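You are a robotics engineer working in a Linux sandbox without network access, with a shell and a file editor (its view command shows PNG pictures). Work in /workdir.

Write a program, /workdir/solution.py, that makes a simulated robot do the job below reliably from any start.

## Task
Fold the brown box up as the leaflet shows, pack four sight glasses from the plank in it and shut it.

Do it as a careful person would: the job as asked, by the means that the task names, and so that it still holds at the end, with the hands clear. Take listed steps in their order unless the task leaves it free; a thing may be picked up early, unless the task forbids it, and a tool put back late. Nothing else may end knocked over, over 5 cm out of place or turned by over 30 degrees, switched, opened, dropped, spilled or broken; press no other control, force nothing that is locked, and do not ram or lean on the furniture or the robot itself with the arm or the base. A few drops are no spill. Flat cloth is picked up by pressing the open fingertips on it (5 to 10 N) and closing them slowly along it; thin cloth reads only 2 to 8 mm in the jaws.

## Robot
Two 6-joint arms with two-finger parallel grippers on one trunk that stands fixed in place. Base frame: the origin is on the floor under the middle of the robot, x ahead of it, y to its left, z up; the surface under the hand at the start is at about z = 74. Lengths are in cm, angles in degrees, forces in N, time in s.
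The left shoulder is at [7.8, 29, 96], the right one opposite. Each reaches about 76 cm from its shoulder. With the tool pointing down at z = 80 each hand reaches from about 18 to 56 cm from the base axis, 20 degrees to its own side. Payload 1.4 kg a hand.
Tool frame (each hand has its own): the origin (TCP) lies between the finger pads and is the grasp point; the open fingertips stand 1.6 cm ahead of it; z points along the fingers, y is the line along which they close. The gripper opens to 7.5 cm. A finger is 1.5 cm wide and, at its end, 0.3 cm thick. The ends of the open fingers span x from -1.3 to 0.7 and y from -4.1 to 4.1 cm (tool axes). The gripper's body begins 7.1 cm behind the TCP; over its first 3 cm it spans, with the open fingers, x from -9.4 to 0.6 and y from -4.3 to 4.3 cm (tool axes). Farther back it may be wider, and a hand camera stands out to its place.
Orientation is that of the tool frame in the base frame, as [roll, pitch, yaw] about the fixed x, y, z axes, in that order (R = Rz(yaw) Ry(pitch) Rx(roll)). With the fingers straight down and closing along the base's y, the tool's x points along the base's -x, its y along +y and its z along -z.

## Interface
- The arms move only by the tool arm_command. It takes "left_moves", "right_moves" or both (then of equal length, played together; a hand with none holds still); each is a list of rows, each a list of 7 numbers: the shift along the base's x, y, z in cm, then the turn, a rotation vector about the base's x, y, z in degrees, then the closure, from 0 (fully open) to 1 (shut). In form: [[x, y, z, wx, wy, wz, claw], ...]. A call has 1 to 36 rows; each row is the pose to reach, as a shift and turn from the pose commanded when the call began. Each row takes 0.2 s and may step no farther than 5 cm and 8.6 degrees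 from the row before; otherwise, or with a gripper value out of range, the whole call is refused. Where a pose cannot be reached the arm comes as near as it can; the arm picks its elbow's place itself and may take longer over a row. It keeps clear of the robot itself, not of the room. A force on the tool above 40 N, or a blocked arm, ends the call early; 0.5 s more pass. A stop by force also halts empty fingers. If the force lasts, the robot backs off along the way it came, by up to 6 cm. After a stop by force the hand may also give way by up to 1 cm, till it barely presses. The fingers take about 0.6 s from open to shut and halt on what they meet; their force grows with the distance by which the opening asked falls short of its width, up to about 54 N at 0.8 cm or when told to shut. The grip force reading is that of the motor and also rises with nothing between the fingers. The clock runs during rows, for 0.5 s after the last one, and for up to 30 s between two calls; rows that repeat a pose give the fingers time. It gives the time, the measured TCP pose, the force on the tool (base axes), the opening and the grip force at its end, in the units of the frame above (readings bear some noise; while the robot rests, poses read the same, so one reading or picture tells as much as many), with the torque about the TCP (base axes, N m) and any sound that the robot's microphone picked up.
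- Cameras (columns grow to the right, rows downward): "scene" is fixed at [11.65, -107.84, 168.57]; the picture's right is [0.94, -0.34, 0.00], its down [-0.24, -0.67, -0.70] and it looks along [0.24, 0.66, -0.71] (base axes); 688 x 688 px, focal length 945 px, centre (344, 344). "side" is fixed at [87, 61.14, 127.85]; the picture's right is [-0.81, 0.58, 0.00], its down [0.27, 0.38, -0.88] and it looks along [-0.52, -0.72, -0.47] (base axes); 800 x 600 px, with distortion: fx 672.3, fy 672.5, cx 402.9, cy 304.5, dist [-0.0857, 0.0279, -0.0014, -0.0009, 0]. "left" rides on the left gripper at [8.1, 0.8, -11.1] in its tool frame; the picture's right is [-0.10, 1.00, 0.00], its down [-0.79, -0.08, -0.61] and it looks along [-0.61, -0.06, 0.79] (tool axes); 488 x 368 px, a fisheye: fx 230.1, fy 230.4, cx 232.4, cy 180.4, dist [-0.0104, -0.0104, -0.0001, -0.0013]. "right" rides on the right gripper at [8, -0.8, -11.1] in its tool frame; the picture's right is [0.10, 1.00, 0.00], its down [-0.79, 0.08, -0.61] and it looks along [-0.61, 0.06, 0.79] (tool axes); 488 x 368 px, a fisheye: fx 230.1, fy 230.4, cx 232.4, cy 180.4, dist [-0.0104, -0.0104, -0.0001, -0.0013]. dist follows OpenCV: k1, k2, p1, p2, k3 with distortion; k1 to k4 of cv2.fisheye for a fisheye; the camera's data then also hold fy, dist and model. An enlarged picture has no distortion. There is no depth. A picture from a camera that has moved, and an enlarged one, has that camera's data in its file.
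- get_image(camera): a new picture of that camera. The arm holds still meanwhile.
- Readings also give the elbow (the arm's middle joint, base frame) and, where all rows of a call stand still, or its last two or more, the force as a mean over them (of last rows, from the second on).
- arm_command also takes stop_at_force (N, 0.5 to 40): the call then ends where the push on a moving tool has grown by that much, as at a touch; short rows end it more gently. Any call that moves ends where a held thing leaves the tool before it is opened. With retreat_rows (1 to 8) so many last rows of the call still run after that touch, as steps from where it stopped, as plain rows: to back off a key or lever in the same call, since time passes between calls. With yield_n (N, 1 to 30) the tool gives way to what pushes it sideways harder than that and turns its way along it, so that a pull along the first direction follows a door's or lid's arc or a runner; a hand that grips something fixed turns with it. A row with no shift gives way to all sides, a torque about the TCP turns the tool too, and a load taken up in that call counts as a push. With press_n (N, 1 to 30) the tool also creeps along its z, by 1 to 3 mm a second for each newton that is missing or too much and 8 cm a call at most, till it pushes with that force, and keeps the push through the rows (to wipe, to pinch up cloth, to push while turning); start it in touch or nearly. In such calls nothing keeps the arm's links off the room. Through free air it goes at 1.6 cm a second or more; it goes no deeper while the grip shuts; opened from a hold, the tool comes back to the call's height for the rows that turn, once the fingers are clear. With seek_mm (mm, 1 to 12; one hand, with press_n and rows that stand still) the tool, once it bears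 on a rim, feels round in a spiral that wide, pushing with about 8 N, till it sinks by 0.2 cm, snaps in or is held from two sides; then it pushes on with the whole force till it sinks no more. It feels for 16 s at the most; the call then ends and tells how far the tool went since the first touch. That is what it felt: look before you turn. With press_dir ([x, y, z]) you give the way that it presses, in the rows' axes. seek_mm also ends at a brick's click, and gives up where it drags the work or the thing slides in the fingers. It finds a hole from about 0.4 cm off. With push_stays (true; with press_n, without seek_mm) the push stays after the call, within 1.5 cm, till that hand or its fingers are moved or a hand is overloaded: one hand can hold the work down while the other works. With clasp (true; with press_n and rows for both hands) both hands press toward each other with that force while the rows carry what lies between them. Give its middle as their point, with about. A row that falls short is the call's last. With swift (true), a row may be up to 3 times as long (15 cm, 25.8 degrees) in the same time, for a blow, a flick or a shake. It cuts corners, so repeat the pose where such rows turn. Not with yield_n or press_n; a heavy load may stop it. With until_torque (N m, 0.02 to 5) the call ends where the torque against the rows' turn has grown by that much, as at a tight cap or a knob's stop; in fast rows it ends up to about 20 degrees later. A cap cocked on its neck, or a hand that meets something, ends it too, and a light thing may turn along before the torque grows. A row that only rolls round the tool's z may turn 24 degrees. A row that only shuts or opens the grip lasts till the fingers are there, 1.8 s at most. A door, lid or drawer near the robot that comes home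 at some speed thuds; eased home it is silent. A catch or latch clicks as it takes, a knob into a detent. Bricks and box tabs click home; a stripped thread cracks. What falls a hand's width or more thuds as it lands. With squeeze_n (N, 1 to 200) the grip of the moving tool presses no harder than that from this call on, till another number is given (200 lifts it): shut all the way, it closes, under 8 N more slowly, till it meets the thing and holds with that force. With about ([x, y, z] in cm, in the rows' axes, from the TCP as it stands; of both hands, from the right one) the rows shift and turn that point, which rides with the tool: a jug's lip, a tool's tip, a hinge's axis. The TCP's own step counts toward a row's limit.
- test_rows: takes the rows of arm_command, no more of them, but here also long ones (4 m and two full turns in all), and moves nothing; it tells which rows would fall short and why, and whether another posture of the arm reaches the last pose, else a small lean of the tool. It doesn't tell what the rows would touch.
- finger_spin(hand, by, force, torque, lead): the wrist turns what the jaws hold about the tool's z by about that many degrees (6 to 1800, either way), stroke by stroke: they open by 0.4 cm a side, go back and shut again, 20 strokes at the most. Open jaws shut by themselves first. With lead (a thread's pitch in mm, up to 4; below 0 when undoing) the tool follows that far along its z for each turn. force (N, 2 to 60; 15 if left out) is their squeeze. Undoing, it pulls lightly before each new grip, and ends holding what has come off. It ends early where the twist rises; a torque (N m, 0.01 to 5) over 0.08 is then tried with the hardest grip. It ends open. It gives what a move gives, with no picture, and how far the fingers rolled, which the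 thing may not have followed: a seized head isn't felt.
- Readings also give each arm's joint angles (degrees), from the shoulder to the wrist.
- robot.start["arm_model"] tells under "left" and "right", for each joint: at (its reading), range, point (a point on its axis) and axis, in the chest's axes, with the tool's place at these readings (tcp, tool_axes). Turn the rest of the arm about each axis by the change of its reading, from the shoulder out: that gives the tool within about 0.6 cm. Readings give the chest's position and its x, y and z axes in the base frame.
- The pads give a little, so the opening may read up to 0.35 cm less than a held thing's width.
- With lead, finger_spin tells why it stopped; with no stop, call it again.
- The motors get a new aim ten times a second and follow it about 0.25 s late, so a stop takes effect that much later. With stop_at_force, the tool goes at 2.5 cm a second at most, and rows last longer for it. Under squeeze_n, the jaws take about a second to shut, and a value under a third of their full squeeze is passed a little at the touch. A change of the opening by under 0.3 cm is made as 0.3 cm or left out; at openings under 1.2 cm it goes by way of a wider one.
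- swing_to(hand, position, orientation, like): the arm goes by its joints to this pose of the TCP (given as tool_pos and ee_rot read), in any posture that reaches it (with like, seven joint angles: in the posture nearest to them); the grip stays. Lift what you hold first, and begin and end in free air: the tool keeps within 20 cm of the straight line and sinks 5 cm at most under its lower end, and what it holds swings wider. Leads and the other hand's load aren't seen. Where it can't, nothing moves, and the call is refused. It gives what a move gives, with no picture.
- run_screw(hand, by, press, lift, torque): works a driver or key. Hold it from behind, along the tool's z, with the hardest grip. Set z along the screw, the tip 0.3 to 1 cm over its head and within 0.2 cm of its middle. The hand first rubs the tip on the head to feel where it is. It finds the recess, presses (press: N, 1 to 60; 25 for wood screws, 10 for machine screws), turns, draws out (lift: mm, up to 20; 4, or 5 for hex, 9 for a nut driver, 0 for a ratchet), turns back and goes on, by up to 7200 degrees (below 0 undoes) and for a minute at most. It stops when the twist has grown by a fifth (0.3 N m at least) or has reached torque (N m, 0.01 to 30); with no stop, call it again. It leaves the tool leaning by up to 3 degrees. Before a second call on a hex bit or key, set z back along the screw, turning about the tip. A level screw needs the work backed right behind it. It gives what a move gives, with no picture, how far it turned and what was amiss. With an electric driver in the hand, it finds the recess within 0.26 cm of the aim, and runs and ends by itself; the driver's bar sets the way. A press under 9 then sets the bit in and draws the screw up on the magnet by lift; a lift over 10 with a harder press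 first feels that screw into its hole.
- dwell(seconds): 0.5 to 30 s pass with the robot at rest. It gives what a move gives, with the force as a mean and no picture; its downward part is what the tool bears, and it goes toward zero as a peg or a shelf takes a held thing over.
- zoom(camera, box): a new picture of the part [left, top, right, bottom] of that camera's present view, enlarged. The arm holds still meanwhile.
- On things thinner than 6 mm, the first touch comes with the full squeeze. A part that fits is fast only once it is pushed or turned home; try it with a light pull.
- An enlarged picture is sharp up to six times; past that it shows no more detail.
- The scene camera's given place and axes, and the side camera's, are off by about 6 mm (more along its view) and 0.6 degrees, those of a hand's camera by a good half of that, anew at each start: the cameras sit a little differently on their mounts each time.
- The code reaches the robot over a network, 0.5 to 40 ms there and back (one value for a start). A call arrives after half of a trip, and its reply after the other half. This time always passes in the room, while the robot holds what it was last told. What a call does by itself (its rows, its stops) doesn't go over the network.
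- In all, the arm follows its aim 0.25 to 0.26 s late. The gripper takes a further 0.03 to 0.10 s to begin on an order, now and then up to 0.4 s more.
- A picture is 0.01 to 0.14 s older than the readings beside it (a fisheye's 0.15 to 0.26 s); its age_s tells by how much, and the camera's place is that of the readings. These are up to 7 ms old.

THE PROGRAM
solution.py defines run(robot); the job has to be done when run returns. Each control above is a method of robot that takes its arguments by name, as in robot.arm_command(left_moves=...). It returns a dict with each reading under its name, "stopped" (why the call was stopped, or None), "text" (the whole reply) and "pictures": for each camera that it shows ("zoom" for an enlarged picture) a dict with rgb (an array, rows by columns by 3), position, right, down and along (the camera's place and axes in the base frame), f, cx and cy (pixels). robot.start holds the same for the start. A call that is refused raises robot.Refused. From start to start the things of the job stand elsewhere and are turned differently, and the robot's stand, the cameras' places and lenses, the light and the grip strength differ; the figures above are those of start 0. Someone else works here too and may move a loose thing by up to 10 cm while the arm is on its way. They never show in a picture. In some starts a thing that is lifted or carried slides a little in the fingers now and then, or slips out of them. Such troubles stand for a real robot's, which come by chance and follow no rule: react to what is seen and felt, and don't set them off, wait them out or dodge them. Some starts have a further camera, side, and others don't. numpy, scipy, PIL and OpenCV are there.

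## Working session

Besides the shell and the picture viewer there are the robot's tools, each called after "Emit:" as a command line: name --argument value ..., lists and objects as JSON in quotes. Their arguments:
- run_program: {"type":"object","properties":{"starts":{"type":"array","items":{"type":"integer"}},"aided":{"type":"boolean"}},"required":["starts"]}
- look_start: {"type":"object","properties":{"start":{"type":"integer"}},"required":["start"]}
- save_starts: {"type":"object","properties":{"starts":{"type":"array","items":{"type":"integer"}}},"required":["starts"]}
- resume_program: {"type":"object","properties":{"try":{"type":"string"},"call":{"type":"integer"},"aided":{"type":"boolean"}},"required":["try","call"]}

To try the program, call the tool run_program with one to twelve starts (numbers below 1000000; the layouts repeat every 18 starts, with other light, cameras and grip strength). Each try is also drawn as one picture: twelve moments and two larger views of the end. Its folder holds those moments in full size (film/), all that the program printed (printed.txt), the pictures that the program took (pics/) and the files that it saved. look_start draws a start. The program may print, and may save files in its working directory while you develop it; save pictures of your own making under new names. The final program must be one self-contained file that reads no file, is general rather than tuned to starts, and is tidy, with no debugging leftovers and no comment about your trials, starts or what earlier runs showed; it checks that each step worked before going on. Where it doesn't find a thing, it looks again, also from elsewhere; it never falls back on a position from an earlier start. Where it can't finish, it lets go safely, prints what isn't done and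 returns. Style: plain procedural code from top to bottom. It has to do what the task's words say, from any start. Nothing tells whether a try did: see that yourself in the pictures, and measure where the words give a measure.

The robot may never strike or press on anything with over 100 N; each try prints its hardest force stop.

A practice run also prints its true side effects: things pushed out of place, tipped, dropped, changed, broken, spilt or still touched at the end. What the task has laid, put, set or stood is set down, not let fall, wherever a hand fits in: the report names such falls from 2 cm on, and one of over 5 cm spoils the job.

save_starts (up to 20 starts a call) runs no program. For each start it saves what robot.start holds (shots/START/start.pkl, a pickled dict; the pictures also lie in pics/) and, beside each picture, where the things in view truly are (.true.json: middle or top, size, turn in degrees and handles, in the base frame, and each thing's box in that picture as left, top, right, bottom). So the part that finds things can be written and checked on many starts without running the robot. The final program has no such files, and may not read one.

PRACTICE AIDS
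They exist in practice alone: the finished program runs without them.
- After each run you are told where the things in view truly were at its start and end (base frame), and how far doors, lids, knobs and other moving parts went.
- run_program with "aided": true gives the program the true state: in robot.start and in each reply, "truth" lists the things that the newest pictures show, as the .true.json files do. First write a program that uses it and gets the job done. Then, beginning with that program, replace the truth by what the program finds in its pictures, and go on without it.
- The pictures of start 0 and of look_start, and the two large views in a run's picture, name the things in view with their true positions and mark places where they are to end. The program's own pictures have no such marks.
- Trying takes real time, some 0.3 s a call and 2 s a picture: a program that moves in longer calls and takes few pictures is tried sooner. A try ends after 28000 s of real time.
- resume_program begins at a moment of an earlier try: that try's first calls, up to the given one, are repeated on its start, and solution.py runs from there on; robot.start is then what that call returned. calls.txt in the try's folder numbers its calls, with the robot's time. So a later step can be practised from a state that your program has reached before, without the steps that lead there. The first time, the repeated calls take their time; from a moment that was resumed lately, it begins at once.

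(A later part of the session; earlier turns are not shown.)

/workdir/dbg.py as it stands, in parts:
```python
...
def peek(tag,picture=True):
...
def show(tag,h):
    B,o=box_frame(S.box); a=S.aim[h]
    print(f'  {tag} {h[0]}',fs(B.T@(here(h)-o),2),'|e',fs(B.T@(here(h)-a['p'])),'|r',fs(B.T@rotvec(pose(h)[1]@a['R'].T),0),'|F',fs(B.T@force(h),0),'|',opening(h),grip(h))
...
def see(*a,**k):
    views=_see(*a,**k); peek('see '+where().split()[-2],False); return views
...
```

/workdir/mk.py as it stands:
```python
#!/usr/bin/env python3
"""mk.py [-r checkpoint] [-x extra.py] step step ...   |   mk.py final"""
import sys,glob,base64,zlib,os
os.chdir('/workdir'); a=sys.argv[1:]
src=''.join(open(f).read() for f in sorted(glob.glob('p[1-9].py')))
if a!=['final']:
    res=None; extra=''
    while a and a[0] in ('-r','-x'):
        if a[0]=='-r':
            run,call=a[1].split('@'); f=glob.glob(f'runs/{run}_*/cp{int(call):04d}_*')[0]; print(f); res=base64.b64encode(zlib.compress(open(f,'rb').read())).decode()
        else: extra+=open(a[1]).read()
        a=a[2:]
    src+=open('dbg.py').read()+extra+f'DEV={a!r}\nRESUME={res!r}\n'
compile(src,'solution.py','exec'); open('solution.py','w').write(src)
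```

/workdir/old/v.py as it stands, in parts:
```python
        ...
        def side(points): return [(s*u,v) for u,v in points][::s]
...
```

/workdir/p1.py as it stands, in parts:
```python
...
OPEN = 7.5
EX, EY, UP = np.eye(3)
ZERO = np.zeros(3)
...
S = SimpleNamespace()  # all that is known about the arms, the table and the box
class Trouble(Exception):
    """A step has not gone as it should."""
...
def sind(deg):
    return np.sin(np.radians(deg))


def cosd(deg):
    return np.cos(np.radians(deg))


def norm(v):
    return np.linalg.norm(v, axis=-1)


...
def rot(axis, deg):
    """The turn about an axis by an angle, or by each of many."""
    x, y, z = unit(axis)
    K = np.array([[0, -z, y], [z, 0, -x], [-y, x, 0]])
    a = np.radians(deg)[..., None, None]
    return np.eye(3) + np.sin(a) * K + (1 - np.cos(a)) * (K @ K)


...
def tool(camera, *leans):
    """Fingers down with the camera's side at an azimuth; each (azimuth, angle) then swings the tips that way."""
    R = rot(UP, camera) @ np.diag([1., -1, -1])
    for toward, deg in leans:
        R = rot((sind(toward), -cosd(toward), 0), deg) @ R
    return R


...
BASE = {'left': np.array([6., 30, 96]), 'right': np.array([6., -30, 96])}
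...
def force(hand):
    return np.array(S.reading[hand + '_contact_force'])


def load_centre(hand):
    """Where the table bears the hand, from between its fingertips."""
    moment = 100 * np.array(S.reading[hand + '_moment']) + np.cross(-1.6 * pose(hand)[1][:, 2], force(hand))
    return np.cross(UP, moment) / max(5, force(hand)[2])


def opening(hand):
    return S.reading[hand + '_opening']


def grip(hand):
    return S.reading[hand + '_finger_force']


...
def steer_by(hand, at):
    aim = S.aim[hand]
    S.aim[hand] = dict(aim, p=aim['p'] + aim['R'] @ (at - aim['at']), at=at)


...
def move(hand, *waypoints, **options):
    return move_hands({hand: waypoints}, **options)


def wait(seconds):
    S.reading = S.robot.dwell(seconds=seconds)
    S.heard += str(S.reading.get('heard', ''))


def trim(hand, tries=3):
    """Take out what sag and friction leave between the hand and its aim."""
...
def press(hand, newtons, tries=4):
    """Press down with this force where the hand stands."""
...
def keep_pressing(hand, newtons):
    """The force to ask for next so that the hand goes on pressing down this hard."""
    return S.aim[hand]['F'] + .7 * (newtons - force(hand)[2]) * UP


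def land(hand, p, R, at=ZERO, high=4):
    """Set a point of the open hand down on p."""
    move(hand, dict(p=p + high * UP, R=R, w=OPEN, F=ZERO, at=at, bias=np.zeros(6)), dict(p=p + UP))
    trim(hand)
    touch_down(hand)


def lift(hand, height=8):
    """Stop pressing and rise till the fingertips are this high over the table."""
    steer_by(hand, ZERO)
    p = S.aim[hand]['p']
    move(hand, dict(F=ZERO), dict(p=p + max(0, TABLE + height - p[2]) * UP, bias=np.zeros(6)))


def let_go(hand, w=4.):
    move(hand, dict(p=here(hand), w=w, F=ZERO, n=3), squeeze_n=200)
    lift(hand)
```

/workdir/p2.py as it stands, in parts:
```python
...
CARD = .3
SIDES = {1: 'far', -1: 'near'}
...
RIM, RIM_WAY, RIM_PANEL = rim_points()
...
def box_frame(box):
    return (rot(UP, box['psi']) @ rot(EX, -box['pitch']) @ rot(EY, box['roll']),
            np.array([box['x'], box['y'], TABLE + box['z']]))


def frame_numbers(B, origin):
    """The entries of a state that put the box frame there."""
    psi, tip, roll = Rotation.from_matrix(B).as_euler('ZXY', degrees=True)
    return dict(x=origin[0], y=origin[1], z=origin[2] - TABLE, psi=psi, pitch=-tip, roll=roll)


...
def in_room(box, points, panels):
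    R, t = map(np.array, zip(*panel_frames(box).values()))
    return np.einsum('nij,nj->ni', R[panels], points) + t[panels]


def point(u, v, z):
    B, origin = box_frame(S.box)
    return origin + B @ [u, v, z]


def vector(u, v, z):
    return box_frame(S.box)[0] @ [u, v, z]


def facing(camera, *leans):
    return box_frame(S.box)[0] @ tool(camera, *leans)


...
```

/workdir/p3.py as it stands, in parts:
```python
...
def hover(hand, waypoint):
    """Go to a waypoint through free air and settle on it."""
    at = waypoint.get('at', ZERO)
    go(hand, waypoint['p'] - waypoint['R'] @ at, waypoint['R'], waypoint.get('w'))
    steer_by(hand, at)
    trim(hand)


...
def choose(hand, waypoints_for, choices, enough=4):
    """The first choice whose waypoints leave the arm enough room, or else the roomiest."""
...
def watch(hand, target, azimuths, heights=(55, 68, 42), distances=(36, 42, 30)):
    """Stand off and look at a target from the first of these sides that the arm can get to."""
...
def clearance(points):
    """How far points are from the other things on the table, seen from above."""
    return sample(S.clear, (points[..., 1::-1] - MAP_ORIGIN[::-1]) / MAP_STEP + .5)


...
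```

View /workdir/view/a.png

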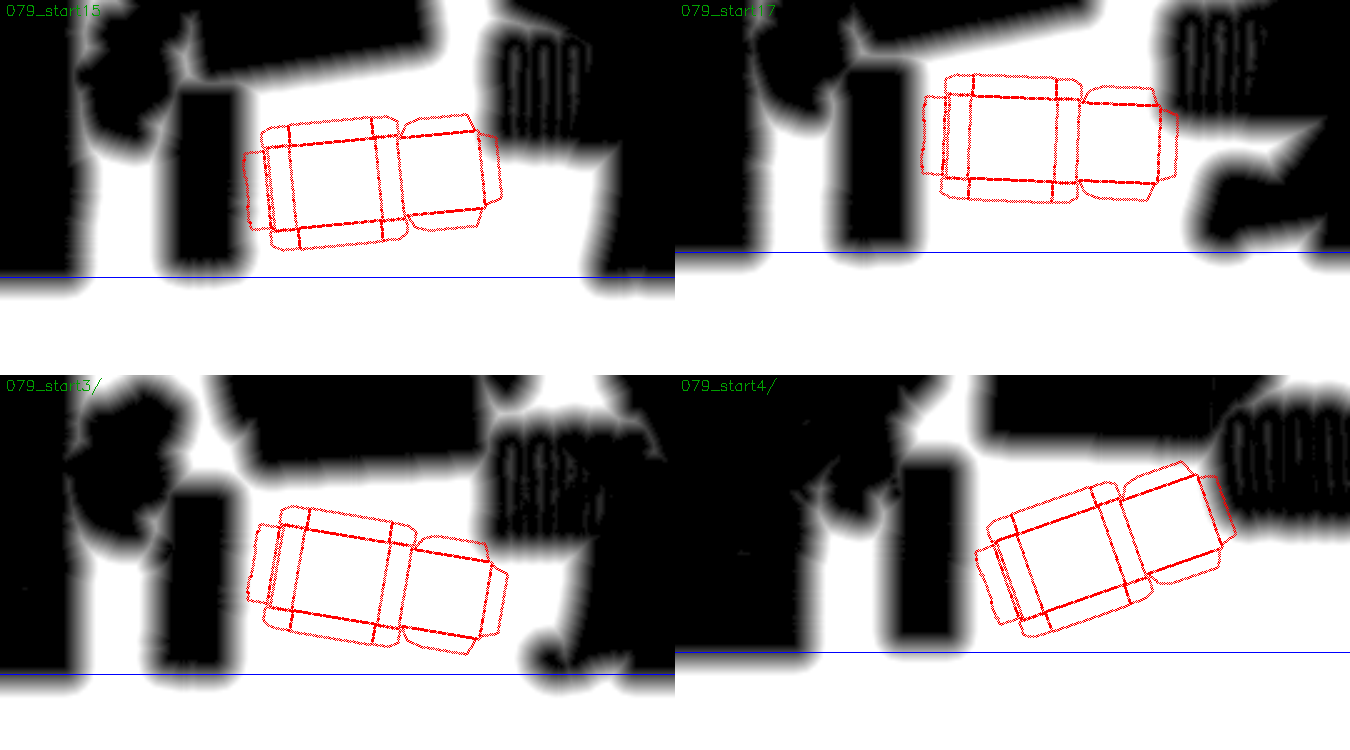

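```bash
cd /workdir && awk '/^def front/{p=1} p' runs/054_start15/solution.py | cut -c1-250 | tail -22; cat runs/054_start15/printed.txt | cut -c1-160 | tail -30; echo; cat runs/062_start15/printed.txt | cut -c1-160; echo; cat runs/076_start15/printed.txt | cut -c1-170
```

```text
    h='left'; side=20; u=1.
    def way(v,z,lean,w,Fv=0,Fz=0): return W(P(u,v,z),tilted(Tl(180,0,side),270,lean),w,V(0,Fv,Fz),np.array([0,-w/2,0]))
    def arc(a,r=7,k=2): return way(8.65+r*cosd(a),.15+r*sind(a),45,0,k*sind(a),-k*cosd(a))
    a=dict(S.aim['right']); piv=P(0,-8.68,0)
    def pitch(b): Q=rot(V(1,0,0),b); return W(piv+Q@(a['p']-piv),Q@a['R'])
    mv(h,[way(16,12,45,0),way(21,9,45,0)]); mv('right',[pitch(15)],turn=3); mv(h,[way(20.3,2.6,45,0)]); trim(h); peek('pitched')
    mv(h,[way(15.2,2.4,45,0)],step=1); peek('under')
    move(left=[{**arc(x),'n':3} for x in (30,42,54)],right=[{**pitch(x),'n':3} for x in (10,5,0)]); peek('54'); show('',h)
    mv(h,[arc(x,k=3) for x in (66,78,90)],step=.8); peek('90'); show('',h)
    for v,z,lean,w,fv,fz in ((7.2,7.2,38,4.5,3,-2),(5.8,6.2,30,4.5,3,-4),(5.2,4.8,25,4.3,0,5),(5.4,3.2,14,3.8,-3,4),(6.0,1.6,4,3.0,-3,2),(6.8,1.2,0,2.1,0,0)):
        mv(h,[way(v,z,lean,w,fv,abs(fz))],step=.6,turn=4); peek(f'{v} {z}'); show('',h)
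    mv(h,[W(P(u,8.35,1.2),w=0,at=Z3,F=Z3,n=5),W(n=3)]); peek('shut'); show('',h); print(S.r['text'][-300:])
    let_go(h); look(h); state('front')
def run(robot):
    init(robot); upd(robot.get_image(camera='side')); box_truth(); S.pics['side']=0
    S.aim['left']['w']=0.; S.aim['right']['w']=0.; h='left'; side=20; u=1.
    def way(v,z,lean,w,Fv=0,Fz=0): return W(P(u,v,z),tilted(Tl(180,0,side),270,lean),w,V(0,Fv,Fz),np.array([0,-w/2,0]))
    for i,(v,z,lean,w,fv,fz) in enumerate(((7.5,7.0,38,4.2,3,2),(6.4,6.0,30,4.0,3,4),(5.9,4.9,25,3.6,0,5),(5.9,4.0,20,3.4,0,5),(5.9,3.2,14,3.3,-3,4),(6.0,1.6,4,3.0,-3,2),(6.8,1.0,0,2.1,0,0))):
        mv(h,[way(v,z,lean,w,fv,fz)],step=.6,turn=4); peek(f'{v} {z}'); show('',h)
        if i==1: mv('right',[W(w=3.,n=3)])
    mv(h,[W(P(u,8.35,1.0),w=0,at=Z3,F=Z3,n=5),W(n=3)]); peek('shut'); show('',h)
    let_go(h); look(h); state('front')
== 7.5 7.0 t469 box 37.4 -17.8 1 IW13 WT19 FbE81 FS84 fW91 FfE100 NfE94 NbE86 NS75
 l 1.39 6.63 8.13 |e 0.4 -0.9 1.1 |r -3 -1 0 |F -0 3 4 | 4.24 0.4
== 6.4 6.0 t471 box 37.4 -17.8 1 IW14 WT44 FbE81 FS85 fW91 FfE103 NfE101 NbE86 NS78
 l 1.42 5.39 6.95 |e 0.4 -1.0 0.9 |r -3 -0 1 |F -1 4 4 | 3.94 0.2
== 5.9 4.9 t474 box 37.4 -17.9 1 IW13 WT64 FbE81 FS84 fW91 FfE102 NfE105 NbE86 NS83
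 l 1.43 5.09 5.70 |e 0.4 -0.8 0.8 |r -3 -0 1 |F -1 3 8 | 3.7 2.8
== 5.9 4.0 t475 box 37.4 -17.9 1 IW30 WT65 FbE81 FS85 fW91 FfE99 NfE104 NbE86 NS85
 l 1.38 5.13 4.88 |e 0.4 -0.8 0.9 |r -3 0 1 |F -1 5 12 | 3.41 1.4
== 5.9 3.2 t476 box 37.4 -17.9 1 IW46 WT81 FbE81 FS88 fW88 FfE91 NfE91 NbE86 NS88
 l 1.45 5.60 3.50 |e 0.5 -0.3 0.3 |r -1 0 1 |F -0 1 4 | 3.41 1.2
== 6.0 1.6 t477 box 37.3 -17.4 1 IW56 WT93 FbE80 FS89 fW88 FfE89 NfE89 NbE86 NS89
 l 1.37 5.85 1.85 |e 0.4 -0.2 0.3 |r -1 0 1 |F -0 1 4 | 2.86 1.0
== 6.8 1.0 t478 box 37.2 -17.8 1 IW65 WT93 FbE80 FS90 fW89 FfE90 NfE90 NbE86 NS90
 l 1.32 6.17 1.54 |e 0.3 -0.6 0.5 |r -2 -0 1 |F 1 3 5 | 2.18 11.9
== shut t481 box 37.2 -18.2 1 IW108 WT72 FbE80 FS88 fW90 FfE90 NfE90 NbE86 NS88
 l 1.42 7.53 1.47 |e 0.4 -0.8 0.5 |r -2 -1 1 |F 3 -4 8 | 0.88 28.3
== front t483 box 37.2 -18.1 1 IW108 WT70 FbE80 FS88 fW90 FfE90 NfE90 NbE86 NS88

UNREACH gap 5 6 0.7
hold l -4.28 8.37 1.68 |e 0.0 0.1 0.1 |r 0 0 0 |F -0 -0 2 | 1.06 5.6
pinch [90.3, 68.9, 177.8, 88.1, 88.1] 337.0 [37.1, -9.8, 76.6] 0
touch [90.3, 69.0, 178.2, 88.1, 88.1] 337.5 [37.1, -9.8, 76.6] 0
10 [90.3, 69.0, 178.2, 88.1, 88.1] 337.5 [37.1, -9.8, 76.6] 0
 r 6.27 7.83 4.40 |e -0.0 0.1 -0.1 |r -0 -0 -0 |F 1 0 12 | 0.0 40.7
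20 [90.2, 69.1, 178.2, 88.1, 88.1] 337.5 [37.1, -9.8, 76.6] 0
 r 6.25 7.88 4.30 |e -0.0 0.0 -0.1 |r -0 -0 -0 |F 1 1 18 | 0.0 40.9
open [89.8, 69.7, 178.3, 88.1, 88.1] 337.8 [37.1, -9.8, 76.6] 0
sq 15 16.9 [90.6, 73.6, 180.3, 88.4, 88.3] 344.5 [37.1, -9.7, 76.5] 0
   SOUND heard: click, click
   note {'heard': 'click, click'}
open [90.3, 83.0, 179.0, 88.8, 88.8] 352.3 [37.1, -9.8, 76.4] 0
sq 40 37.0 [90.6, 84.1, 180.7, 88.8, 88.8] 355.4 [37.1, -9.8, 76.4] 0
off [90.5, 84.0, 180.6, 88.8, 88.8] 355.1 [37.1, -9.8, 76.4] 0
UNREACH gap 5 6 -0.2
   note {'left hand out of reach, approached as far as the arm can': 'row 6 (row 6: the arm would meet the other arm; short by 2.8 cm and 0.0 degrees)'}
Traceback (most recent call last):
  File "solution.py", line 381, in run
    rise(h,3); fine('off'); let_go('left'); fine('free')
                            ~~~~~~^^^^^^^^
  File "solution.py", line 290, in let_go
    mv(h,[W(here(h),w=4.5,F=Z3,n=3),W(here(h)+8*UP,bias=Z6)])
    ~~^^^^^^^^^^^^^^^^^^^^^^^^^^^^^^^^^^^^^^^^^^^^^^^^^^^^^^^
  File "solution.py", line 137, in mv
    def mv(h,ways,**kw): return move(**{h:ways},**kw)
                                ~~~~^^^^^^^^^^^^^^^^^
  File "solution.py", line 127, in move
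    if any('reach' in k for k in extra): raise RuntimeError('reach')
                                         ^^^^^^^^^^^^^^^^^^^^^^^^^^^
RuntimeError: reach

== held t782 box 38.0 -12.9 -9 FLw87 Lt54 FbE80 NLw172 NbE85
 96:5.16/0/26 132:3.1/0/20 172:2.03/1/18
 r -3.40 -21.84 0.01 |e -0.1 0.1 0.1 |r 0 0 1 |F 0 -0 18 | 2.03 1.1
== flattened t785 box 38.0 -12.9 -9 FLw87 Lt54 FbE80 NLw97 NbE85
== held t804 box 37.7 -12.8 -9 FLw172 Lt54 FbE80 NLw97 NbE85
 106:5.26/0/15 141:3.13/0/16 172:2.02/0/26
 r 2.12 -22.03 -0.33 |e -0.9 0.0 -0.3 |r 0 2 -1 |F -1 2 25 | 2.02 0.2
== flattened t807 box 37.7 -12.8 -9 FLw97 Lt54 FbE80 NLw97 NbE85
hold r 0.02 8.27 1.57 |e 0.0 -0.1 -0.0 |r -0 -0 0 |F -2 -1 0 | 0.86 48.1
pitched r 1.24 -7.72 16.63 |e 1.2 -0.6 -0.5 |r -1 -3 -1 |F -1 -2 6 | 0.91 50.5
== pitched t822 box 37.6 -21.0 -11 FbE88 bW77 NbE88 tilt 77
== back t827 box 37.4 -12.4 -11 FbE81 bW25 NbE86
25 glass 5.16 5.16  l 3.22 -3.30 1.20 |e -0.1 0.1 0.3 |r 0 0 0 |F -2 2 0 | 5.16 25.6
16 glass 5.15 5.15  l -3.27 -3.52 1.43 |e 0.0 -0.1 0.6 |r -1 -0 -0 |F -2 2 1 | 5.15 25.6
16 glass 5.16 5.16  l 3.09 3.13 1.10 |e -0.2 0.0 0.2 |r 0 1 -0 |F -2 1 -1 | 5.16 25.3
19 glass 5.14 5.14  l -3.36 3.18 1.17 |e -0.1 0.1 0.3 |r 0 0 0 |F -0 -0 0 | 5.14 25.5
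== packed t915 box 37.4 -12.4 -11 Lt54 FbE81 NbE86
== under t932 box 37.4 -12.4 -11 FLw97 Lt54 NLw97
== 35 t934 box 37.4 -12.4 -11 FLw97 L2 Lt54 NLw97
== 55 t936 box 37.5 -12.0 -11 FLw97 L5 Lt55 bW56 NLw97
== up t939 box 37.5 -12.0 -11 FLw97 L5 FbE89 bW87 NLw97 NbE89
 r 2.62 -8.71 7.75 |e 0.6 0.2 0.2 |r 1 -1 -1 |F -2 -0 1 | 0.0 35.4
== L20 t941 box 37.6 -11.9 -11 FLw97 L11 FbE90 bW91 NLw97 NbE90
== L40 t943 box 37.7 -11.8 -10 FLw97 L32 FbE90 bW91 NLw97 NbE90
== L55 t945 box 37.8 -11.8 -9 FLw97 L51 Lt54 FbE90 bW91 NLw97
== L68 t947 box 37.8 -11.8 -8 FLw97 L64 Lt54 bW91 NLw97
== L76 t949 box 37.8 -11.8 -8 FLw97 L73 Lt54 bW91 NLw97
 r 1.93 1.07 7.28 |e -0.1 0.1 0.1 |r 0 1 -1 |F -2 -2 2 | 0.0 35.9
== half t952 box 37.8 -11.8 -8 FLw97 L73 Lt58 bW90 NLw97
== guided t955 box 37.9 -11.8 -8 FLw97 L72 Lt94 bW90 NLw97
 l -2.49 7.68 5.44 |e -0.5 0.5 -0.8 |r 2 1 0 |F -5 5 -4 | 0.0 41.0
== L83 t957 box 38.4 -10.3 -9 FLw97 L83 Lt135 NLw97
 r 2.32 2.25 6.11 |e 0.3 0.7 0.4 |r 2 -0 -1 |F -1 -2 14 | 0.0 36.1
== left off t959 box 38.4 -10.8 -8 FLw97 L88 Lt89 FbE89 bW87
== pressed t964 box 38.4 -10.7 -8 FLw97 L92 Lt89 FbE95 bW91
 r 2.13 1.75 3.98 |e -0.1 -0.0 0.1 |r 0 0 -0 |F 0 -1 18 | 0.0 35.8
== free t986 box 38.4 -10.7 -8 FLw97 L94 Lt86 NLw97
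== later t1006 box 38.4 -10.7 -8 FLw97 L94 Lt86 NLw97
== later t1027 box 38.4 -10.7 -8 FLw97 L94 Lt86 NLw97
== later t1047 box 38.4 -10.7 -8 FLw97 L94 Lt86 NLw97
== later t1068 box 38.4 -10.7 -8 FLw97 L94 Lt86 NLw97
```

```bash
cd /workdir && cat > p4.py <<'EOF'


# ------------------------------------------------------------------------------------ taking hold and moving the box

def spot(u, v, z, T=None, F=None, **more):
    """A waypoint whose place, tool axes and force are given in the box frame."""
    B = box_frame(S.box)[0]
    return dict(p=point(u, v, z), **{key: B @ x for key, x in (('R', T), ('F', F)) if x is not None}, **more)


def finger_toward(R, way, w):
    """The fingertip that lies toward a direction, as a point of the tool."""
    return np.sign(R[:, 1] @ way) * w / 2 * EY


def outward(hand, p):
    """The azimuth from an arm's base to a point of the room."""
    return np.degrees(np.arctan2(*(p - BASE[hand])[1::-1]))


def stand_by(hand):
    """Have the idle hand watch the box from its side."""
    azimuths = (125, 145, 105, 165) if hand == 'left' else (245, 265, 225, 285)
    watch(hand, point(0, 0, 2), azimuths)


def approach(hand, waypoint_for, **unknown):
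    """Hover at a waypoint that is tied to the box, look, and follow if the box is no longer where it was."""
    for _ in range(4):
        waypoint = waypoint_for()
        hover(hand, waypoint)
        see(**unknown)
        if norm(waypoint_for()['p'] - waypoint['p']) < 2:
            return
    raise Trouble('the box does not stay where it is')


def pinch(hand, u, v, turns, z=1.5, thickness=CARD, squeeze=200):
    """Take hold of a wall from above, in the first of these turns of the tool that suits the arm."""
    T = choose(hand, lambda T: [spot(u, v, height, T, w=4.5) for height in (z, 8)], turns)
    for _ in range(3):
        approach(hand, lambda: spot(u, v, 8, T, w=4.5))
        move(hand, spot(u, v, 7, T), spot(u, v, z))
        trim(hand)
        move(hand, dict(w=0, n=7), squeeze_n=squeeze)
        show('pinch', hand)  # dev
        if thickness / 4 < opening(hand) < thickness + .5:
            return
        let_go(hand)
    raise Trouble('the fingers do not get hold of the wall')


def pinch_side(hand, s, v):
    u = s * (8.25 + 1.5 * cosd(S.box[SIDES[s]]))
    camera, leans = (270, (25, 10, 35, 0, 45)) if hand == 'right' else (90, (32, 40, 20, 48))
    pinch(hand, u, v, [tool(camera, (camera + 180, lean), (90 + 90 * s, 5)) for lean in leans], 1.4)


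def pinch_front(hand, u=0, squeeze=200):
    pinch(hand, u, 8.35, [tool(180, (0, lean)) for lean in (25, 15, 35, 5, 45)], 1.6, 3 * CARD, squeeze)


def carried(hand, states):
    """Waypoints that take the box, which the hand holds, through these states; the last becomes the box's."""
    (B, origin), aim = box_frame(S.box), S.aim[hand]
    waypoints = []
    for state in states:
        start = S.box
        for t in (1 / 3, 2 / 3, 1):
            S.box = {**start, **{key: start[key] + t * (state[key] - start[key]) for key in state}}
            waypoints.append(spot(*(aim['p'] - origin) @ B, B.T @ aim['R']))
    return waypoints


def tipped_back(box, angle):
    """The state of a box that stood like this and is tipped about the back wall's crease."""
    B, origin = box_frame(box)
    crease = np.array([0, -8.68, CARD / 2])
    return frame_numbers(B @ rot(EX, angle), origin + B @ (crease - rot(EX, angle) @ crease))


def free_place(x, y, psi=None):
    """The place nearest to a wished one that the box can slide to without meeting anything; psi None: no turn."""
    B, origin = box_frame(S.box)
    rim = (in_room(S.box, RIM[::5], RIM_PANEL[::5]) - origin) @ B
    now = np.array([S.box['x'], S.box['y'], S.box['psi']])
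    turns = [now[2]] if psi is None else psi + np.arange(-20, 31, 5)
    places = np.array([now, *product(x + np.arange(-1, 9), y + np.arange(-15, 6), turns)])
    path = np.linspace(now, places, 5)
    room = clearance(rim[rim[:, 2] < 4] @ np.swapaxes(rot(UP, path[..., 2]), -1, -2) + path[:, :, None]).min(-1)
    lack = (np.linspace(np.minimum(room[0], 2.5) - .5, 2, 5) - room).clip(0).max(0)
    off = norm((places - [x, y, now[2] if psi is None else psi]) * [1, .7, .2])
    return dict(zip(('x', 'y', 'psi'), places[np.argmin(off + 15 * lack)]))


def is_near(place, shift=2.5, turn=7):
    return np.hypot(place['x'] - S.box['x'], place['y'] - S.box['y']) < shift and abs(place['psi'] - S.box['psi']) < turn


def drag_blank(x, y):
    """Slide the flat blank with the open fingertips pressed on its base."""
    for _ in range(3):
        if is_near(free_place(x, y)):
            return
        a = outward('right', point(0, -2, 0)) - S.box['psi']
        T = choose('right', lambda T: [spot(0, -2, z, T) for z in (0, 7)],
                   [tool(270), *(tool(a + 180, (a, lean)) for lean in (15, 30, 45))])
        approach('right', lambda: spot(0, -2, 7, T, w=OPEN))
        place = free_place(x, y)
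        shift = np.array([place['x'] - S.box['x'], place['y'] - S.box['y'], 0])
        land('right', point(0, -2, CARD), facing(0) @ tool(0).T @ T)
        press('right', 9)
        aim = S.aim['right']
        move('right', dict(F=aim['F'] - 5 * shift / (norm(shift) + .1)), dict(p=aim['p'] + shift), step=.7)
        lift('right')
        S.box.update(place)
        see()


def shift_box(x, y, psi):
    """Slide the box by its near wall, unless it is close enough to the place."""
    if is_near(free_place(x, y, psi)):
        return
    pinch_side('right', -1, -2)
    move('right', *carried('right', [free_place(x, y, psi)]), step=1.5, turn=4)
    trim('right')
    let_go('right')
    see()


# ------------------------------------------------------------------------------------------------- the side walls
# The open hand stands across a crease. The inner finger pins the card down while the hand closes and rolls about
# that fingertip, so that the outer finger swings the flap up by its edge.

LEVEL = -2.2  # the roll at which one fingertip stands on the card and the other on the table


def rolled(s, roll, w, **more):
    """A waypoint that rolls the hand about its inner fingertip."""
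    R = facing(270, (90 - 90 * s, roll))
    return dict(R=R, at=finger_toward(R, vector(-s, 0, 0), w), **more)


def prise_wall(s):
    """Give a flat wall its first bend, by the edge of its back ear."""
    hand, out, newtons, roll = 'right', vector(s, 0, 0), 24, LEVEL - 3
    way = rolled(s, roll, -OPEN)
    land(hand, point(s * 13, -11.3, 0), way['R'], way['at'])
    press(hand, 7, 2)
    move(hand, dict(F=S.aim[hand]['F'] + 4 * out), dict(p=S.aim[hand]['p'] - 1.4 * out), step=.3)
    press(hand, newtons)
    while roll < LEVEL + 6 and load_centre(hand) @ out > 1.5:
        roll += .6
        move(hand, rolled(s, roll, -OPEN, F=keep_pressing(hand, newtons)))
    steer_by(hand, ZERO)
    while S.aim[hand]['w'] > 5.6 and grip(hand) < 11:
        move(hand, dict(w=S.aim[hand]['w'] - .35, F=keep_pressing(hand, newtons)), squeeze_n=200)
    steer_by(hand, rolled(s, 0, opening(hand) + .6)['at'])
    S.aim[hand]['w'] = 0.
    text = f'prise level {roll:.1f} w {opening(hand)} g {grip(hand)}'  # dev
    for more, push in ((11, 4), (22, 4), (33, 0)):
        way = rolled(s, roll + more, opening(hand) + .4, F=keep_pressing(hand, newtons) + push * out)
        through = move(hand, way, turn=6, squeeze_n=14)
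        text += f' {opening(hand)}/{force(hand)[2]:.0f}'  # dev
        if not through or opening(hand) < 4:
            break
    print(text)  # dev


def bend_wall(s, deepest):
    """Bend a wall that stands off the table farther, well past upright if it stands high enough to be pushed over."""
    hand, angle, newtons, roll = 'right', S.box[SIDES[s]], 21, 36
    gap = min(4.5, 6.5 - 4.23 * cosd(angle))
    way = rolled(s, 0, OPEN + .6)
    land(hand, point(s * (7.95 - gap), -2, CARD), way['R'], way['at'])
    press(hand, newtons)
    while S.aim[hand]['w'] > gap + .6 and grip(hand) < 7:
        w = S.aim[hand]['w'] - .35
        move(hand, rolled(s, 0, w + .6, w=w, F=keep_pressing(hand, newtons)) | {})
    S.aim[hand]['w'] = 0.
    text = f'bend {angle:.0f} gap {gap:.1f} w {opening(hand)}'  # dev
    for step, push in ((10, 5), (23, 0), (roll, 0)):
        way = rolled(s, step, opening(hand) + .2, F=keep_pressing(hand, newtons) + vector(s * push, 0, 0))
        if not move(hand, way, turn=5, squeeze_n=12):
            return
        text += f' {opening(hand)}/{force(hand)[2]:.0f}'  # dev
    if angle > 20:
        S.aim[hand]['w'], least = opening(hand), (gap - .4) * sind(deepest) / sind(deepest - roll - 2)
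        for w in np.linspace(opening(hand), least, max(2, int((opening(hand) - least) / .45) + 1))[1:]:
            if not move(hand, dict(rolled(s, roll, w + .6, F=keep_pressing(hand, newtons)), w=w, n=2), squeeze_n=35):
                return
            text += f' {opening(hand)}/{force(hand)[2]:.0f}'  # dev
        wait(8)
    print(text, end=' '), peek('held')  # dev


def raise_wall(s, x):
    name, deepest = SIDES[s], 150
    for _ in range(12):
        approach('right', lambda: spot(s * 8.25, -4, 7.5, tool(270, (90 - 90 * s, 5)), w=OPEN),
                 spread={name: 15}, ranges={name: range(0, 100, 7)})
        if S.box[name] > 76 - (deepest - 150) / 2:
            return
        if S.box[name] < 6:
            prise_wall(s)
        else:
            bend_wall(s, deepest)
            deepest += 5 * (S.box[name] > 50)
        S.aim['right']['w'] = opening('right')
        move('right', dict(rolled(s, 18, OPEN + .6, F=6 * UP, n=4), w=OPEN),
             rolled(s, 10, OPEN + .6, F=ZERO, p=S.aim['right']['p'] + 6.5 * UP), squeeze_n=200)
    raise Trouble(f'the {name} side wall does not stand')


def raise_side_walls():
    stand_by('left')
    drag_blank(max(39, S.edge + 15), -18)
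    raise_wall(-1, 0)
    shift_box(max(39.5, S.edge + 10), -18, -3)
    stand_by('left')
    raise_wall(1, 0)
EOF
python3 - <<'EOF'
s=open('/workdir/p4.py').read()
s=s.replace("move(hand, rolled(s, 0, w + .6, w=w, F=keep_pressing(hand, newtons)) | {})","move(hand, rolled(s, 0, w + .6, w=w, F=keep_pressing(hand, newtons)))")
s=s.replace("def rolled(s, roll, w, **more):","def rolled(s, roll, span, **more):").replace("vector(-s, 0, 0), w), **more)","vector(-s, 0, 0), span), **more)")
s=s.replace("dict(rolled(s, roll, w + .6, F=keep_pressing(hand, newtons)), w=w, n=2)","rolled(s, roll, w + .6, F=keep_pressing(hand, newtons), w=w, n=2)")
s=s.replace("dict(rolled(s, 18, OPEN + .6, F=6 * UP, n=4), w=OPEN)","rolled(s, 18, OPEN + .6, F=6 * UP, n=4, w=OPEN)")
s=s.replace("facing(0) @ tool(0).T @ T","box_frame(S.box)[0] @ T").replace("def raise_wall(s, x)","def raise_wall(s)").replace("raise_wall(-1, 0)","raise_wall(-1)").replace("raise_wall(1, 0)","raise_wall(1)")
open('/workdir/p4.py','w').write(s)
s=open('/workdir/mk.py').read()
s=s.replace("compile(src,","if a==['final']: src=''.join(l for l in src.splitlines(True) if not l.rstrip().endswith('# dev'))\ncompile(src,")
open('/workdir/mk.py','w').write(s)
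EOF
./mk.py "calibrate()" "raise_side_walls()"
```

```text
(no output)
```

Emit:
run_program --starts '[15,17,9]' --aided true

```text
start 15: the program ran to its end; ended at 149 s after 117 calls; force stops 0; side effects: none; picture: runs/080_start15/film.png
truly, at the start (base frame, cm): brown box middle [43.7, -16.9, 74.1], turned -174.0 degrees; sight glass middle [48.5, 8.7, 75.8], turned 80.0 degrees; brown box inside top [43.7, -17.1, 74.3], turned -174.0 degrees; sight glass middle [32.5, 8.7, 75.8], turned 0.0 degrees; sight glass middle [56.5, 8.7, 75.8], turned 120.0 degrees; sight glass middle [40.5, 8.7, 75.8], turned 40.0 degrees; plank middle [44.5, 8.7, 74.4], turned -90.0 degrees; brown box right side middle [33.4, -18.0, 74.1], turned to 0.0 degrees (shut 90.0, open 0.0); brown box right front ear middle [32.3, -7.0, 74.1], turned to -0.0 degrees (shut 90.0, open 0.0); brown box inner wall middle [42.1, -1.3, 74.1], turned to 0.0 degrees (shut 90.0, open 0.0); brown box wall top middle [42.3, -3.7, 74.1], turned to -0.0 degrees (shut 90.0, open 0.0); brown box front wall middle [42.6, -6.2, 74.1], turned to -0.0 degrees (shut 90.0, open 0.0); brown box right back ear middle [34.5, -28.7, 74.1], turned to 0.0 degrees (shut 90.0, open 0.0); brown box back wall middle [44.8, -27.7, 74.1], turned to -0.0 degrees (shut 90.0, open 0.0); brown box left front ear middle [52.8, -4.9, 74.1], turned to -0.0 degrees (shut 90.0, open 0.0); duster middle [64.8, 21.9, 76.0], its own corners [[53.0, 22.4, 74.1], [65.1, 27.8, 74.1], [76.0, 13.9, 76.5], [72.8, 23.3, 75.8]], 21% lying open
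truly, at the end (base frame, cm): brown box middle [43.8, -16.7, 74.2], turned -171.0 degrees; sight glass middle [48.5, 8.7, 75.8], turned 80.0 degrees; brown box inside top [43.8, -16.9, 74.3], turned -171.0 degrees; sight glass middle [32.5, 8.7, 75.8], turned 0.0 degrees; sight glass middle [56.5, 8.7, 75.8], turned 120.0 degrees; sight glass middle [40.5, 8.7, 75.8], turned 40.0 degrees; brown box right side middle [33.7, -18.3, 74.8], turned to 18.3 degrees (shut 90.0, open 0.0); brown box right back ear middle [35.6, -28.9, 75.3], turned to 13.0 degrees (shut 90.0, open 0.0); brown box back wall middle [45.5, -27.4, 74.2], turned to 0.0 degrees (shut 90.0, open 0.0); brown box right front ear middle [32.0, -7.4, 74.8], turned to -0.0 degrees (shut 90.0, open 0.0); brown box front wall middle [42.0, -6.0, 74.2], turned to -0.1 degrees (shut 90.0, open 0.0); brown box right lid wing middle [38.0, -39.3, 74.2], turned to 0.1 degrees (shut 90.0, open 0.0); brown box wall top middle [41.7, -3.5, 74.2], turned to -0.1 degrees (shut 90.0, open 0.0); brown box left side middle [54.0, -15.0, 74.2], turned to 0.1 degrees (shut 90.0, open 0.0); brown box lid middle [47.2, -37.5, 74.1], turned to 0.0 degrees (shut 90.0, open 0.0); brown box left back ear middle [55.7, -25.7, 74.2], turned to 0.5 degrees (shut 90.0, open 0.0)
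truly, parts that move: brown box right side turns from 90 (shut) to 0 (open) degrees: 0 at the start, 0 to 45.6 on the way, 18.3 at the end; brown box right front ear turns from 90 (shut) to 0 (open) degrees: -0 at the start, -0 to -0 on the way, -0 at the end; brown box inner wall turns from 90 (shut) to 0 (open) degrees: 0 at the start, 0 to 0 on the way, -0 at the end; brown box wall top turns from 90 (shut) to 0 (open) degrees: -0 at the start, -0.1 to -0 on the way, -0.1 at the end; brown box front wall turns from 90 (shut) to 0 (open) degrees: -0 at the start, -0.1 to -0 on the way, -0.1 at the end; brown box right back ear turns from 90 (shut) to 0 (open) degrees: 0 at the start, 0 to 30.5 on the way, 13 at the end; brown box back wall turns from 90 (shut) to 0 (open) degrees: -0 at the start, -0 to 7.8 on the way, 0 at the end; brown box left front ear turns from 90 (shut) to 0 (open) degrees: -0 at the start, -0 to -0 on the way, 0 at the end
-- calibrate() done #43 t74 cpu 10
== see approach:947 #51 t90 box 43.7 -16.9 6 (e -0.33 -0.13 -0.6)
== see drag_blank:1032 #71 t107 box 41.5 -17.5 7 (e -0.31 0.00 -0.5)
== see approach:947 #76 t113 box 41.5 -17.5 7 (e -0.43 -0.08 -0.4)
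prise level -1.0 w 7.34 g 13.8 7.26/23 6.9/23 5.69/17
== see approach:947 #111 t145 box 43.8 -16.7 9 (e -0.45 -0.07 -0.1) N 18(22) Nbe 13(0)
== see approach:947 #115 t147 box 43.8 -16.7 9 (e -0.43 -0.20 -0.0) Nbe 13(0)
   SHORT right hand out of reach, approached as far as the arm can row 2 (row 2: the arm would meet the other arm; short by 1.9 cm and 2.0 degrees) raise_side_walls:1133 raise_wall:1122 bend_wall:1090 land:335
TROUBLE an arm could not get where it was sent ['raise_side_walls:1133', 'raise_wall:1122', 'bend_wall:1090', 'land:335', 'move:290', 'move_hands:279']
== end #117 t149 box 43.8 -16.7 9 (e -0.43 -0.20 -0.0)

start 17: the program ran to its end; ended at 123 s after 92 calls; force stops 0; side effects: none; picture: runs/080_start17/film.png
truly, at the start (base frame, cm): brown box middle [52.5, -17.3, 74.1], turned 178.0 degrees; sight glass middle [52.5, 9.5, 75.8], turned 81.0 degrees; brown box inside top [52.5, -17.5, 74.3], turned 178.0 degrees; sight glass middle [36.5, 9.2, 75.8], turned 1.0 degrees; sight glass middle [60.5, 9.7, 75.8], turned 121.0 degrees; sight glass middle [44.5, 9.4, 75.8], turned 41.0 degrees; brown box right front ear middle [42.6, -5.9, 74.1], turned to -0.0 degrees (shut 90.0, open 0.0); brown box right side middle [42.2, -17.0, 74.1], turned to 0.0 degrees (shut 90.0, open 0.0); brown box right back ear middle [41.8, -27.7, 74.1], turned to 0.0 degrees (shut 90.0, open 0.0); brown box front wall middle [52.9, -6.5, 74.1], turned to -0.0 degrees (shut 90.0, open 0.0); brown box wall top middle [52.9, -4.0, 74.1], turned to -0.0 degrees (shut 90.0, open 0.0); brown box inner wall middle [53.0, -1.6, 74.1], turned to 0.0 degrees (shut 90.0, open 0.0); plank middle [48.5, 9.5, 74.4], turned -89.0 degrees; brown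 box back wall middle [52.1, -28.1, 74.1], turned to -0.0 degrees (shut 90.0, open 0.0); brown box right lid wing middle [42.4, -38.4, 74.1], turned to 0.0 degrees (shut 90.0, open 0.0); brown box left front ear middle [63.2, -6.6, 74.1], turned to -0.0 degrees (shut 90.0, open 0.0)
truly, at the end (base frame, cm): brown box middle [45.5, -18.0, 74.1], turned -180.0 degrees; sight glass middle [52.5, 9.5, 75.8], turned 81.0 degrees; brown box inside top [45.5, -18.1, 74.3], turned -180.0 degrees; sight glass middle [36.5, 9.2, 75.8], turned 1.0 degrees; sight glass middle [60.5, 9.7, 75.8], turned 121.0 degrees; sight glass middle [44.5, 9.4, 75.8], turned 41.0 degrees; brown box right side middle [35.2, -18.0, 74.2], turned to 0.3 degrees (shut 90.0, open 0.0); brown box right back ear middle [35.3, -28.8, 74.2], turned to 0.2 degrees (shut 90.0, open 0.0); brown box back wall middle [45.6, -28.8, 74.1], turned to 0.0 degrees (shut 90.0, open 0.0); brown box right front ear middle [35.2, -7.0, 74.2], turned to 0.0 degrees (shut 90.0, open 0.0); brown box right lid wing middle [36.3, -39.4, 74.2], turned to 0.1 degrees (shut 90.0, open 0.0); brown box front wall middle [45.5, -7.1, 74.2], turned to 0.2 degrees (shut 90.0, open 0.0); brown box lid middle [45.6, -39.1, 74.2], turned to -0.0 degrees (shut 90.0, open 0.0); brown box left side middle [55.9, -17.9, 74.2], turned to 0.3 degrees (shut 90.0, open 0.0); brown box left back ear middle [55.9, -28.7, 74.2], turned to 0.2 degrees (shut 90.0, open 0.0); brown box wall top middle [45.5, -4.6, 74.2], turned to -0.0 degrees (shut 90.0, open 0.0)
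truly, parts that move: brown box right front ear turns from 90 (shut) to 0 (open) degrees: -0 at the start, -0 to -0 on the way, 0 at the end; brown box right side turns from 90 (shut) to 0 (open) degrees: 0 at the start, 0 to 0.3 on the way, 0.3 at the end; brown box right back ear turns from 90 (shut) to 0 (open) degrees: 0 at the start, 0 to 0.2 on the way, 0.2 at the end; brown box front wall turns from 90 (shut) to 0 (open) degrees: -0 at the start, -0 to 0.2 on the way, 0.2 at the end; brown box wall top turns from 90 (shut) to 0 (open) degrees: -0 at the start, -0 to -0 on the way, -0 at the end; brown box inner wall turns from 90 (shut) to 0 (open) degrees: 0 at the start, 0 to 0 on the way, -0 at the end; brown box back wall turns from 90 (shut) to 0 (open) degrees: -0 at the start, -0 to -0 on the way, 0 at the end; brown box right lid wing turns from 90 (shut) to 0 (open) degrees: 0 at the start, 0 to 0.1 on the way, 0.1 at the end
-- calibrate() done #42 t66 cpu 12
== see approach:947 #50 t85 box 52.5 -17.3 -2 (e -0.17 -0.05 -0.6)
== see drag_blank:1032 #67 t100 box 47.6 -17.5 0 (e -0.21 0.01 -0.5)
== see approach:947 #72 t103 box 47.6 -17.5 0 (e -0.26 -0.07 -0.6)
== see drag_blank:1032 #90 t119 box 45.5 -18.0 0 (e -0.18 0.11 -0.2)
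   SHORT right hand out of reach, approached as far as the arm can row 16 (row 16: the arm would meet the other arm; short by 0.7 cm and 9.0 degrees) raise_side_walls:1133 raise_wall:1115 approach:946 hover:728 go:722
TROUBLE an arm could not get where it was sent ['raise_side_walls:1133', 'raise_wall:1115', 'approach:946', 'hover:728', 'go:722', 'move:290', 'move_hands:279']
== end #92 t123 box 45.5 -18.0 0 (e -0.18 0.11 -0.2)

start 9: the program ran to its end; ended at 104 s after 67 calls; force stops 0; side effects: none; picture: runs/080_start9/film.png
truly, at the start (base frame, cm): brown box middle [41.7, -21.9, 74.1], turned 148.0 degrees; sight glass middle [36.9, 3.8, 75.8], turned 38.0 degrees; brown box inside top [41.6, -22.0, 74.3], turned 148.0 degrees; sight glass middle [28.9, 4.0, 75.8], turned -2.0 degrees; sight glass middle [52.8, 3.3, 75.8], turned 118.0 degrees; sight glass middle [44.8, 3.6, 75.8], turned 78.0 degrees; plank middle [40.8, 3.7, 74.4], turned -92.0 degrees; brown box right side middle [32.9, -16.4, 74.1], turned to 0.0 degrees (shut 90.0, open 0.0); brown box right back ear middle [27.3, -25.6, 74.1], turned to 0.0 degrees (shut 90.0, open 0.0); brown box right front ear middle [38.8, -7.1, 74.1], turned to -0.0 degrees (shut 90.0, open 0.0); brown box back wall middle [35.9, -31.1, 74.1], turned to -0.0 degrees (shut 90.0, open 0.0); brown box front wall middle [47.4, -12.7, 74.1], turned to -0.0 degrees (shut 90.0, open 0.0); brown box wall top middle [48.7, -10.6, 74.1], turned to 0.0 degrees (shut 90.0, open 0.0); brown box inner wall middle [50.0, -8.5, 74.1], turned to 0.0 degrees (shut 90.0, open 0.0); brown box right lid wing middle [22.4, -35.1, 74.1], turned to 0.0 degrees (shut 90.0, open 0.0); duster middle [59.8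, 16.9, 76.0], its own corners [[48.0, 17.4, 74.1], [60.1, 22.8, 74.1], [71.0, 8.9, 76.5], [67.8, 18.3, 75.8]], 21% lying open
truly, at the end (base frame, cm): brown box middle [39.3, -22.0, 74.1], turned 148.0 degrees; sight glass middle [36.9, 3.8, 75.8], turned 38.0 degrees; brown box inside top [39.2, -22.1, 74.3], turned 148.0 degrees; sight glass middle [28.9, 4.0, 75.8], turned -2.0 degrees; sight glass middle [52.8, 3.3, 75.8], turned 118.0 degrees; sight glass middle [44.8, 3.6, 75.8], turned 78.0 degrees; brown box back wall middle [33.6, -31.2, 74.1], turned to 0.0 degrees (shut 90.0, open 0.0); brown box right side middle [30.5, -16.6, 74.2], turned to 0.2 degrees (shut 90.0, open 0.0); brown box right back ear middle [24.9, -25.8, 74.2], turned to 0.1 degrees (shut 90.0, open 0.0); brown box left side middle [48.1, -27.4, 74.2], turned to 0.1 degrees (shut 90.0, open 0.0); brown box front wall middle [45.0, -12.8, 74.2], turned to 0.3 degrees (shut 90.0, open 0.0); brown box left back ear middle [42.5, -36.6, 74.2], turned to 0.1 degrees (shut 90.0, open 0.0); brown box wall top middle [46.3, -10.6, 74.2], turned to -0.0 degrees (shut 90.0, open 0.0); brown box right front ear middle [36.3, -7.2, 74.2], turned to 0.0 degrees (shut 90.0, open 0.0); brown box lid middle [28.3, -40.0, 74.2], turned to -0.0 degrees (shut 90.0, open 0.0); brown box left front ear middle [53.9, -18.0, 74.2], turned to 0.0 degrees (shut 90.0, open 0.0)
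truly, parts that move: brown box right side turns from 90 (shut) to 0 (open) degrees: 0 at the start, 0 to 0.2 on the way, 0.2 at the end; brown box right back ear turns from 90 (shut) to 0 (open) degrees: 0 at the start, 0 to 0.1 on the way, 0.1 at the end; brown box right front ear turns from 90 (shut) to 0 (open) degrees: -0 at the start, -0 to -0 on the way, 0 at the end; brown box back wall turns from 90 (shut) to 0 (open) degrees: -0 at the start, -0 to -0 on the way, 0 at the end; brown box front wall turns from 90 (shut) to 0 (open) degrees: -0 at the start, -0 to 0.3 on the way, 0.3 at the end; brown box wall top turns from 90 (shut) to 0 (open) degrees: 0 at the start, 0 to 0 on the way, -0 at the end; brown box inner wall turns from 90 (shut) to 0 (open) degrees: 0 at the start, 0 to 0 on the way, -0 at the end; brown box right lid wing turns from 90 (shut) to 0 (open) degrees: 0 at the start, 0 to 0 on the way, 0 at the end
-- calibrate() done #42 t74 cpu 10
== see approach:947 #50 t90 box 41.7 -21.9 -32 (e 0.83 -0.02 -0.7)
== see drag_blank:1032 #66 t104 box 39.3 -22.0 -32 (e 0.84 0.03 -0.1)
TROUBLE there is no free way for the right hand ['raise_side_walls:1133', 'raise_wall:1115', 'approach:946', 'hover:728', 'go:718']
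== end #67 t104 box 39.3 -22.0 -32 (e 0.84 0.03 -0.1)
```

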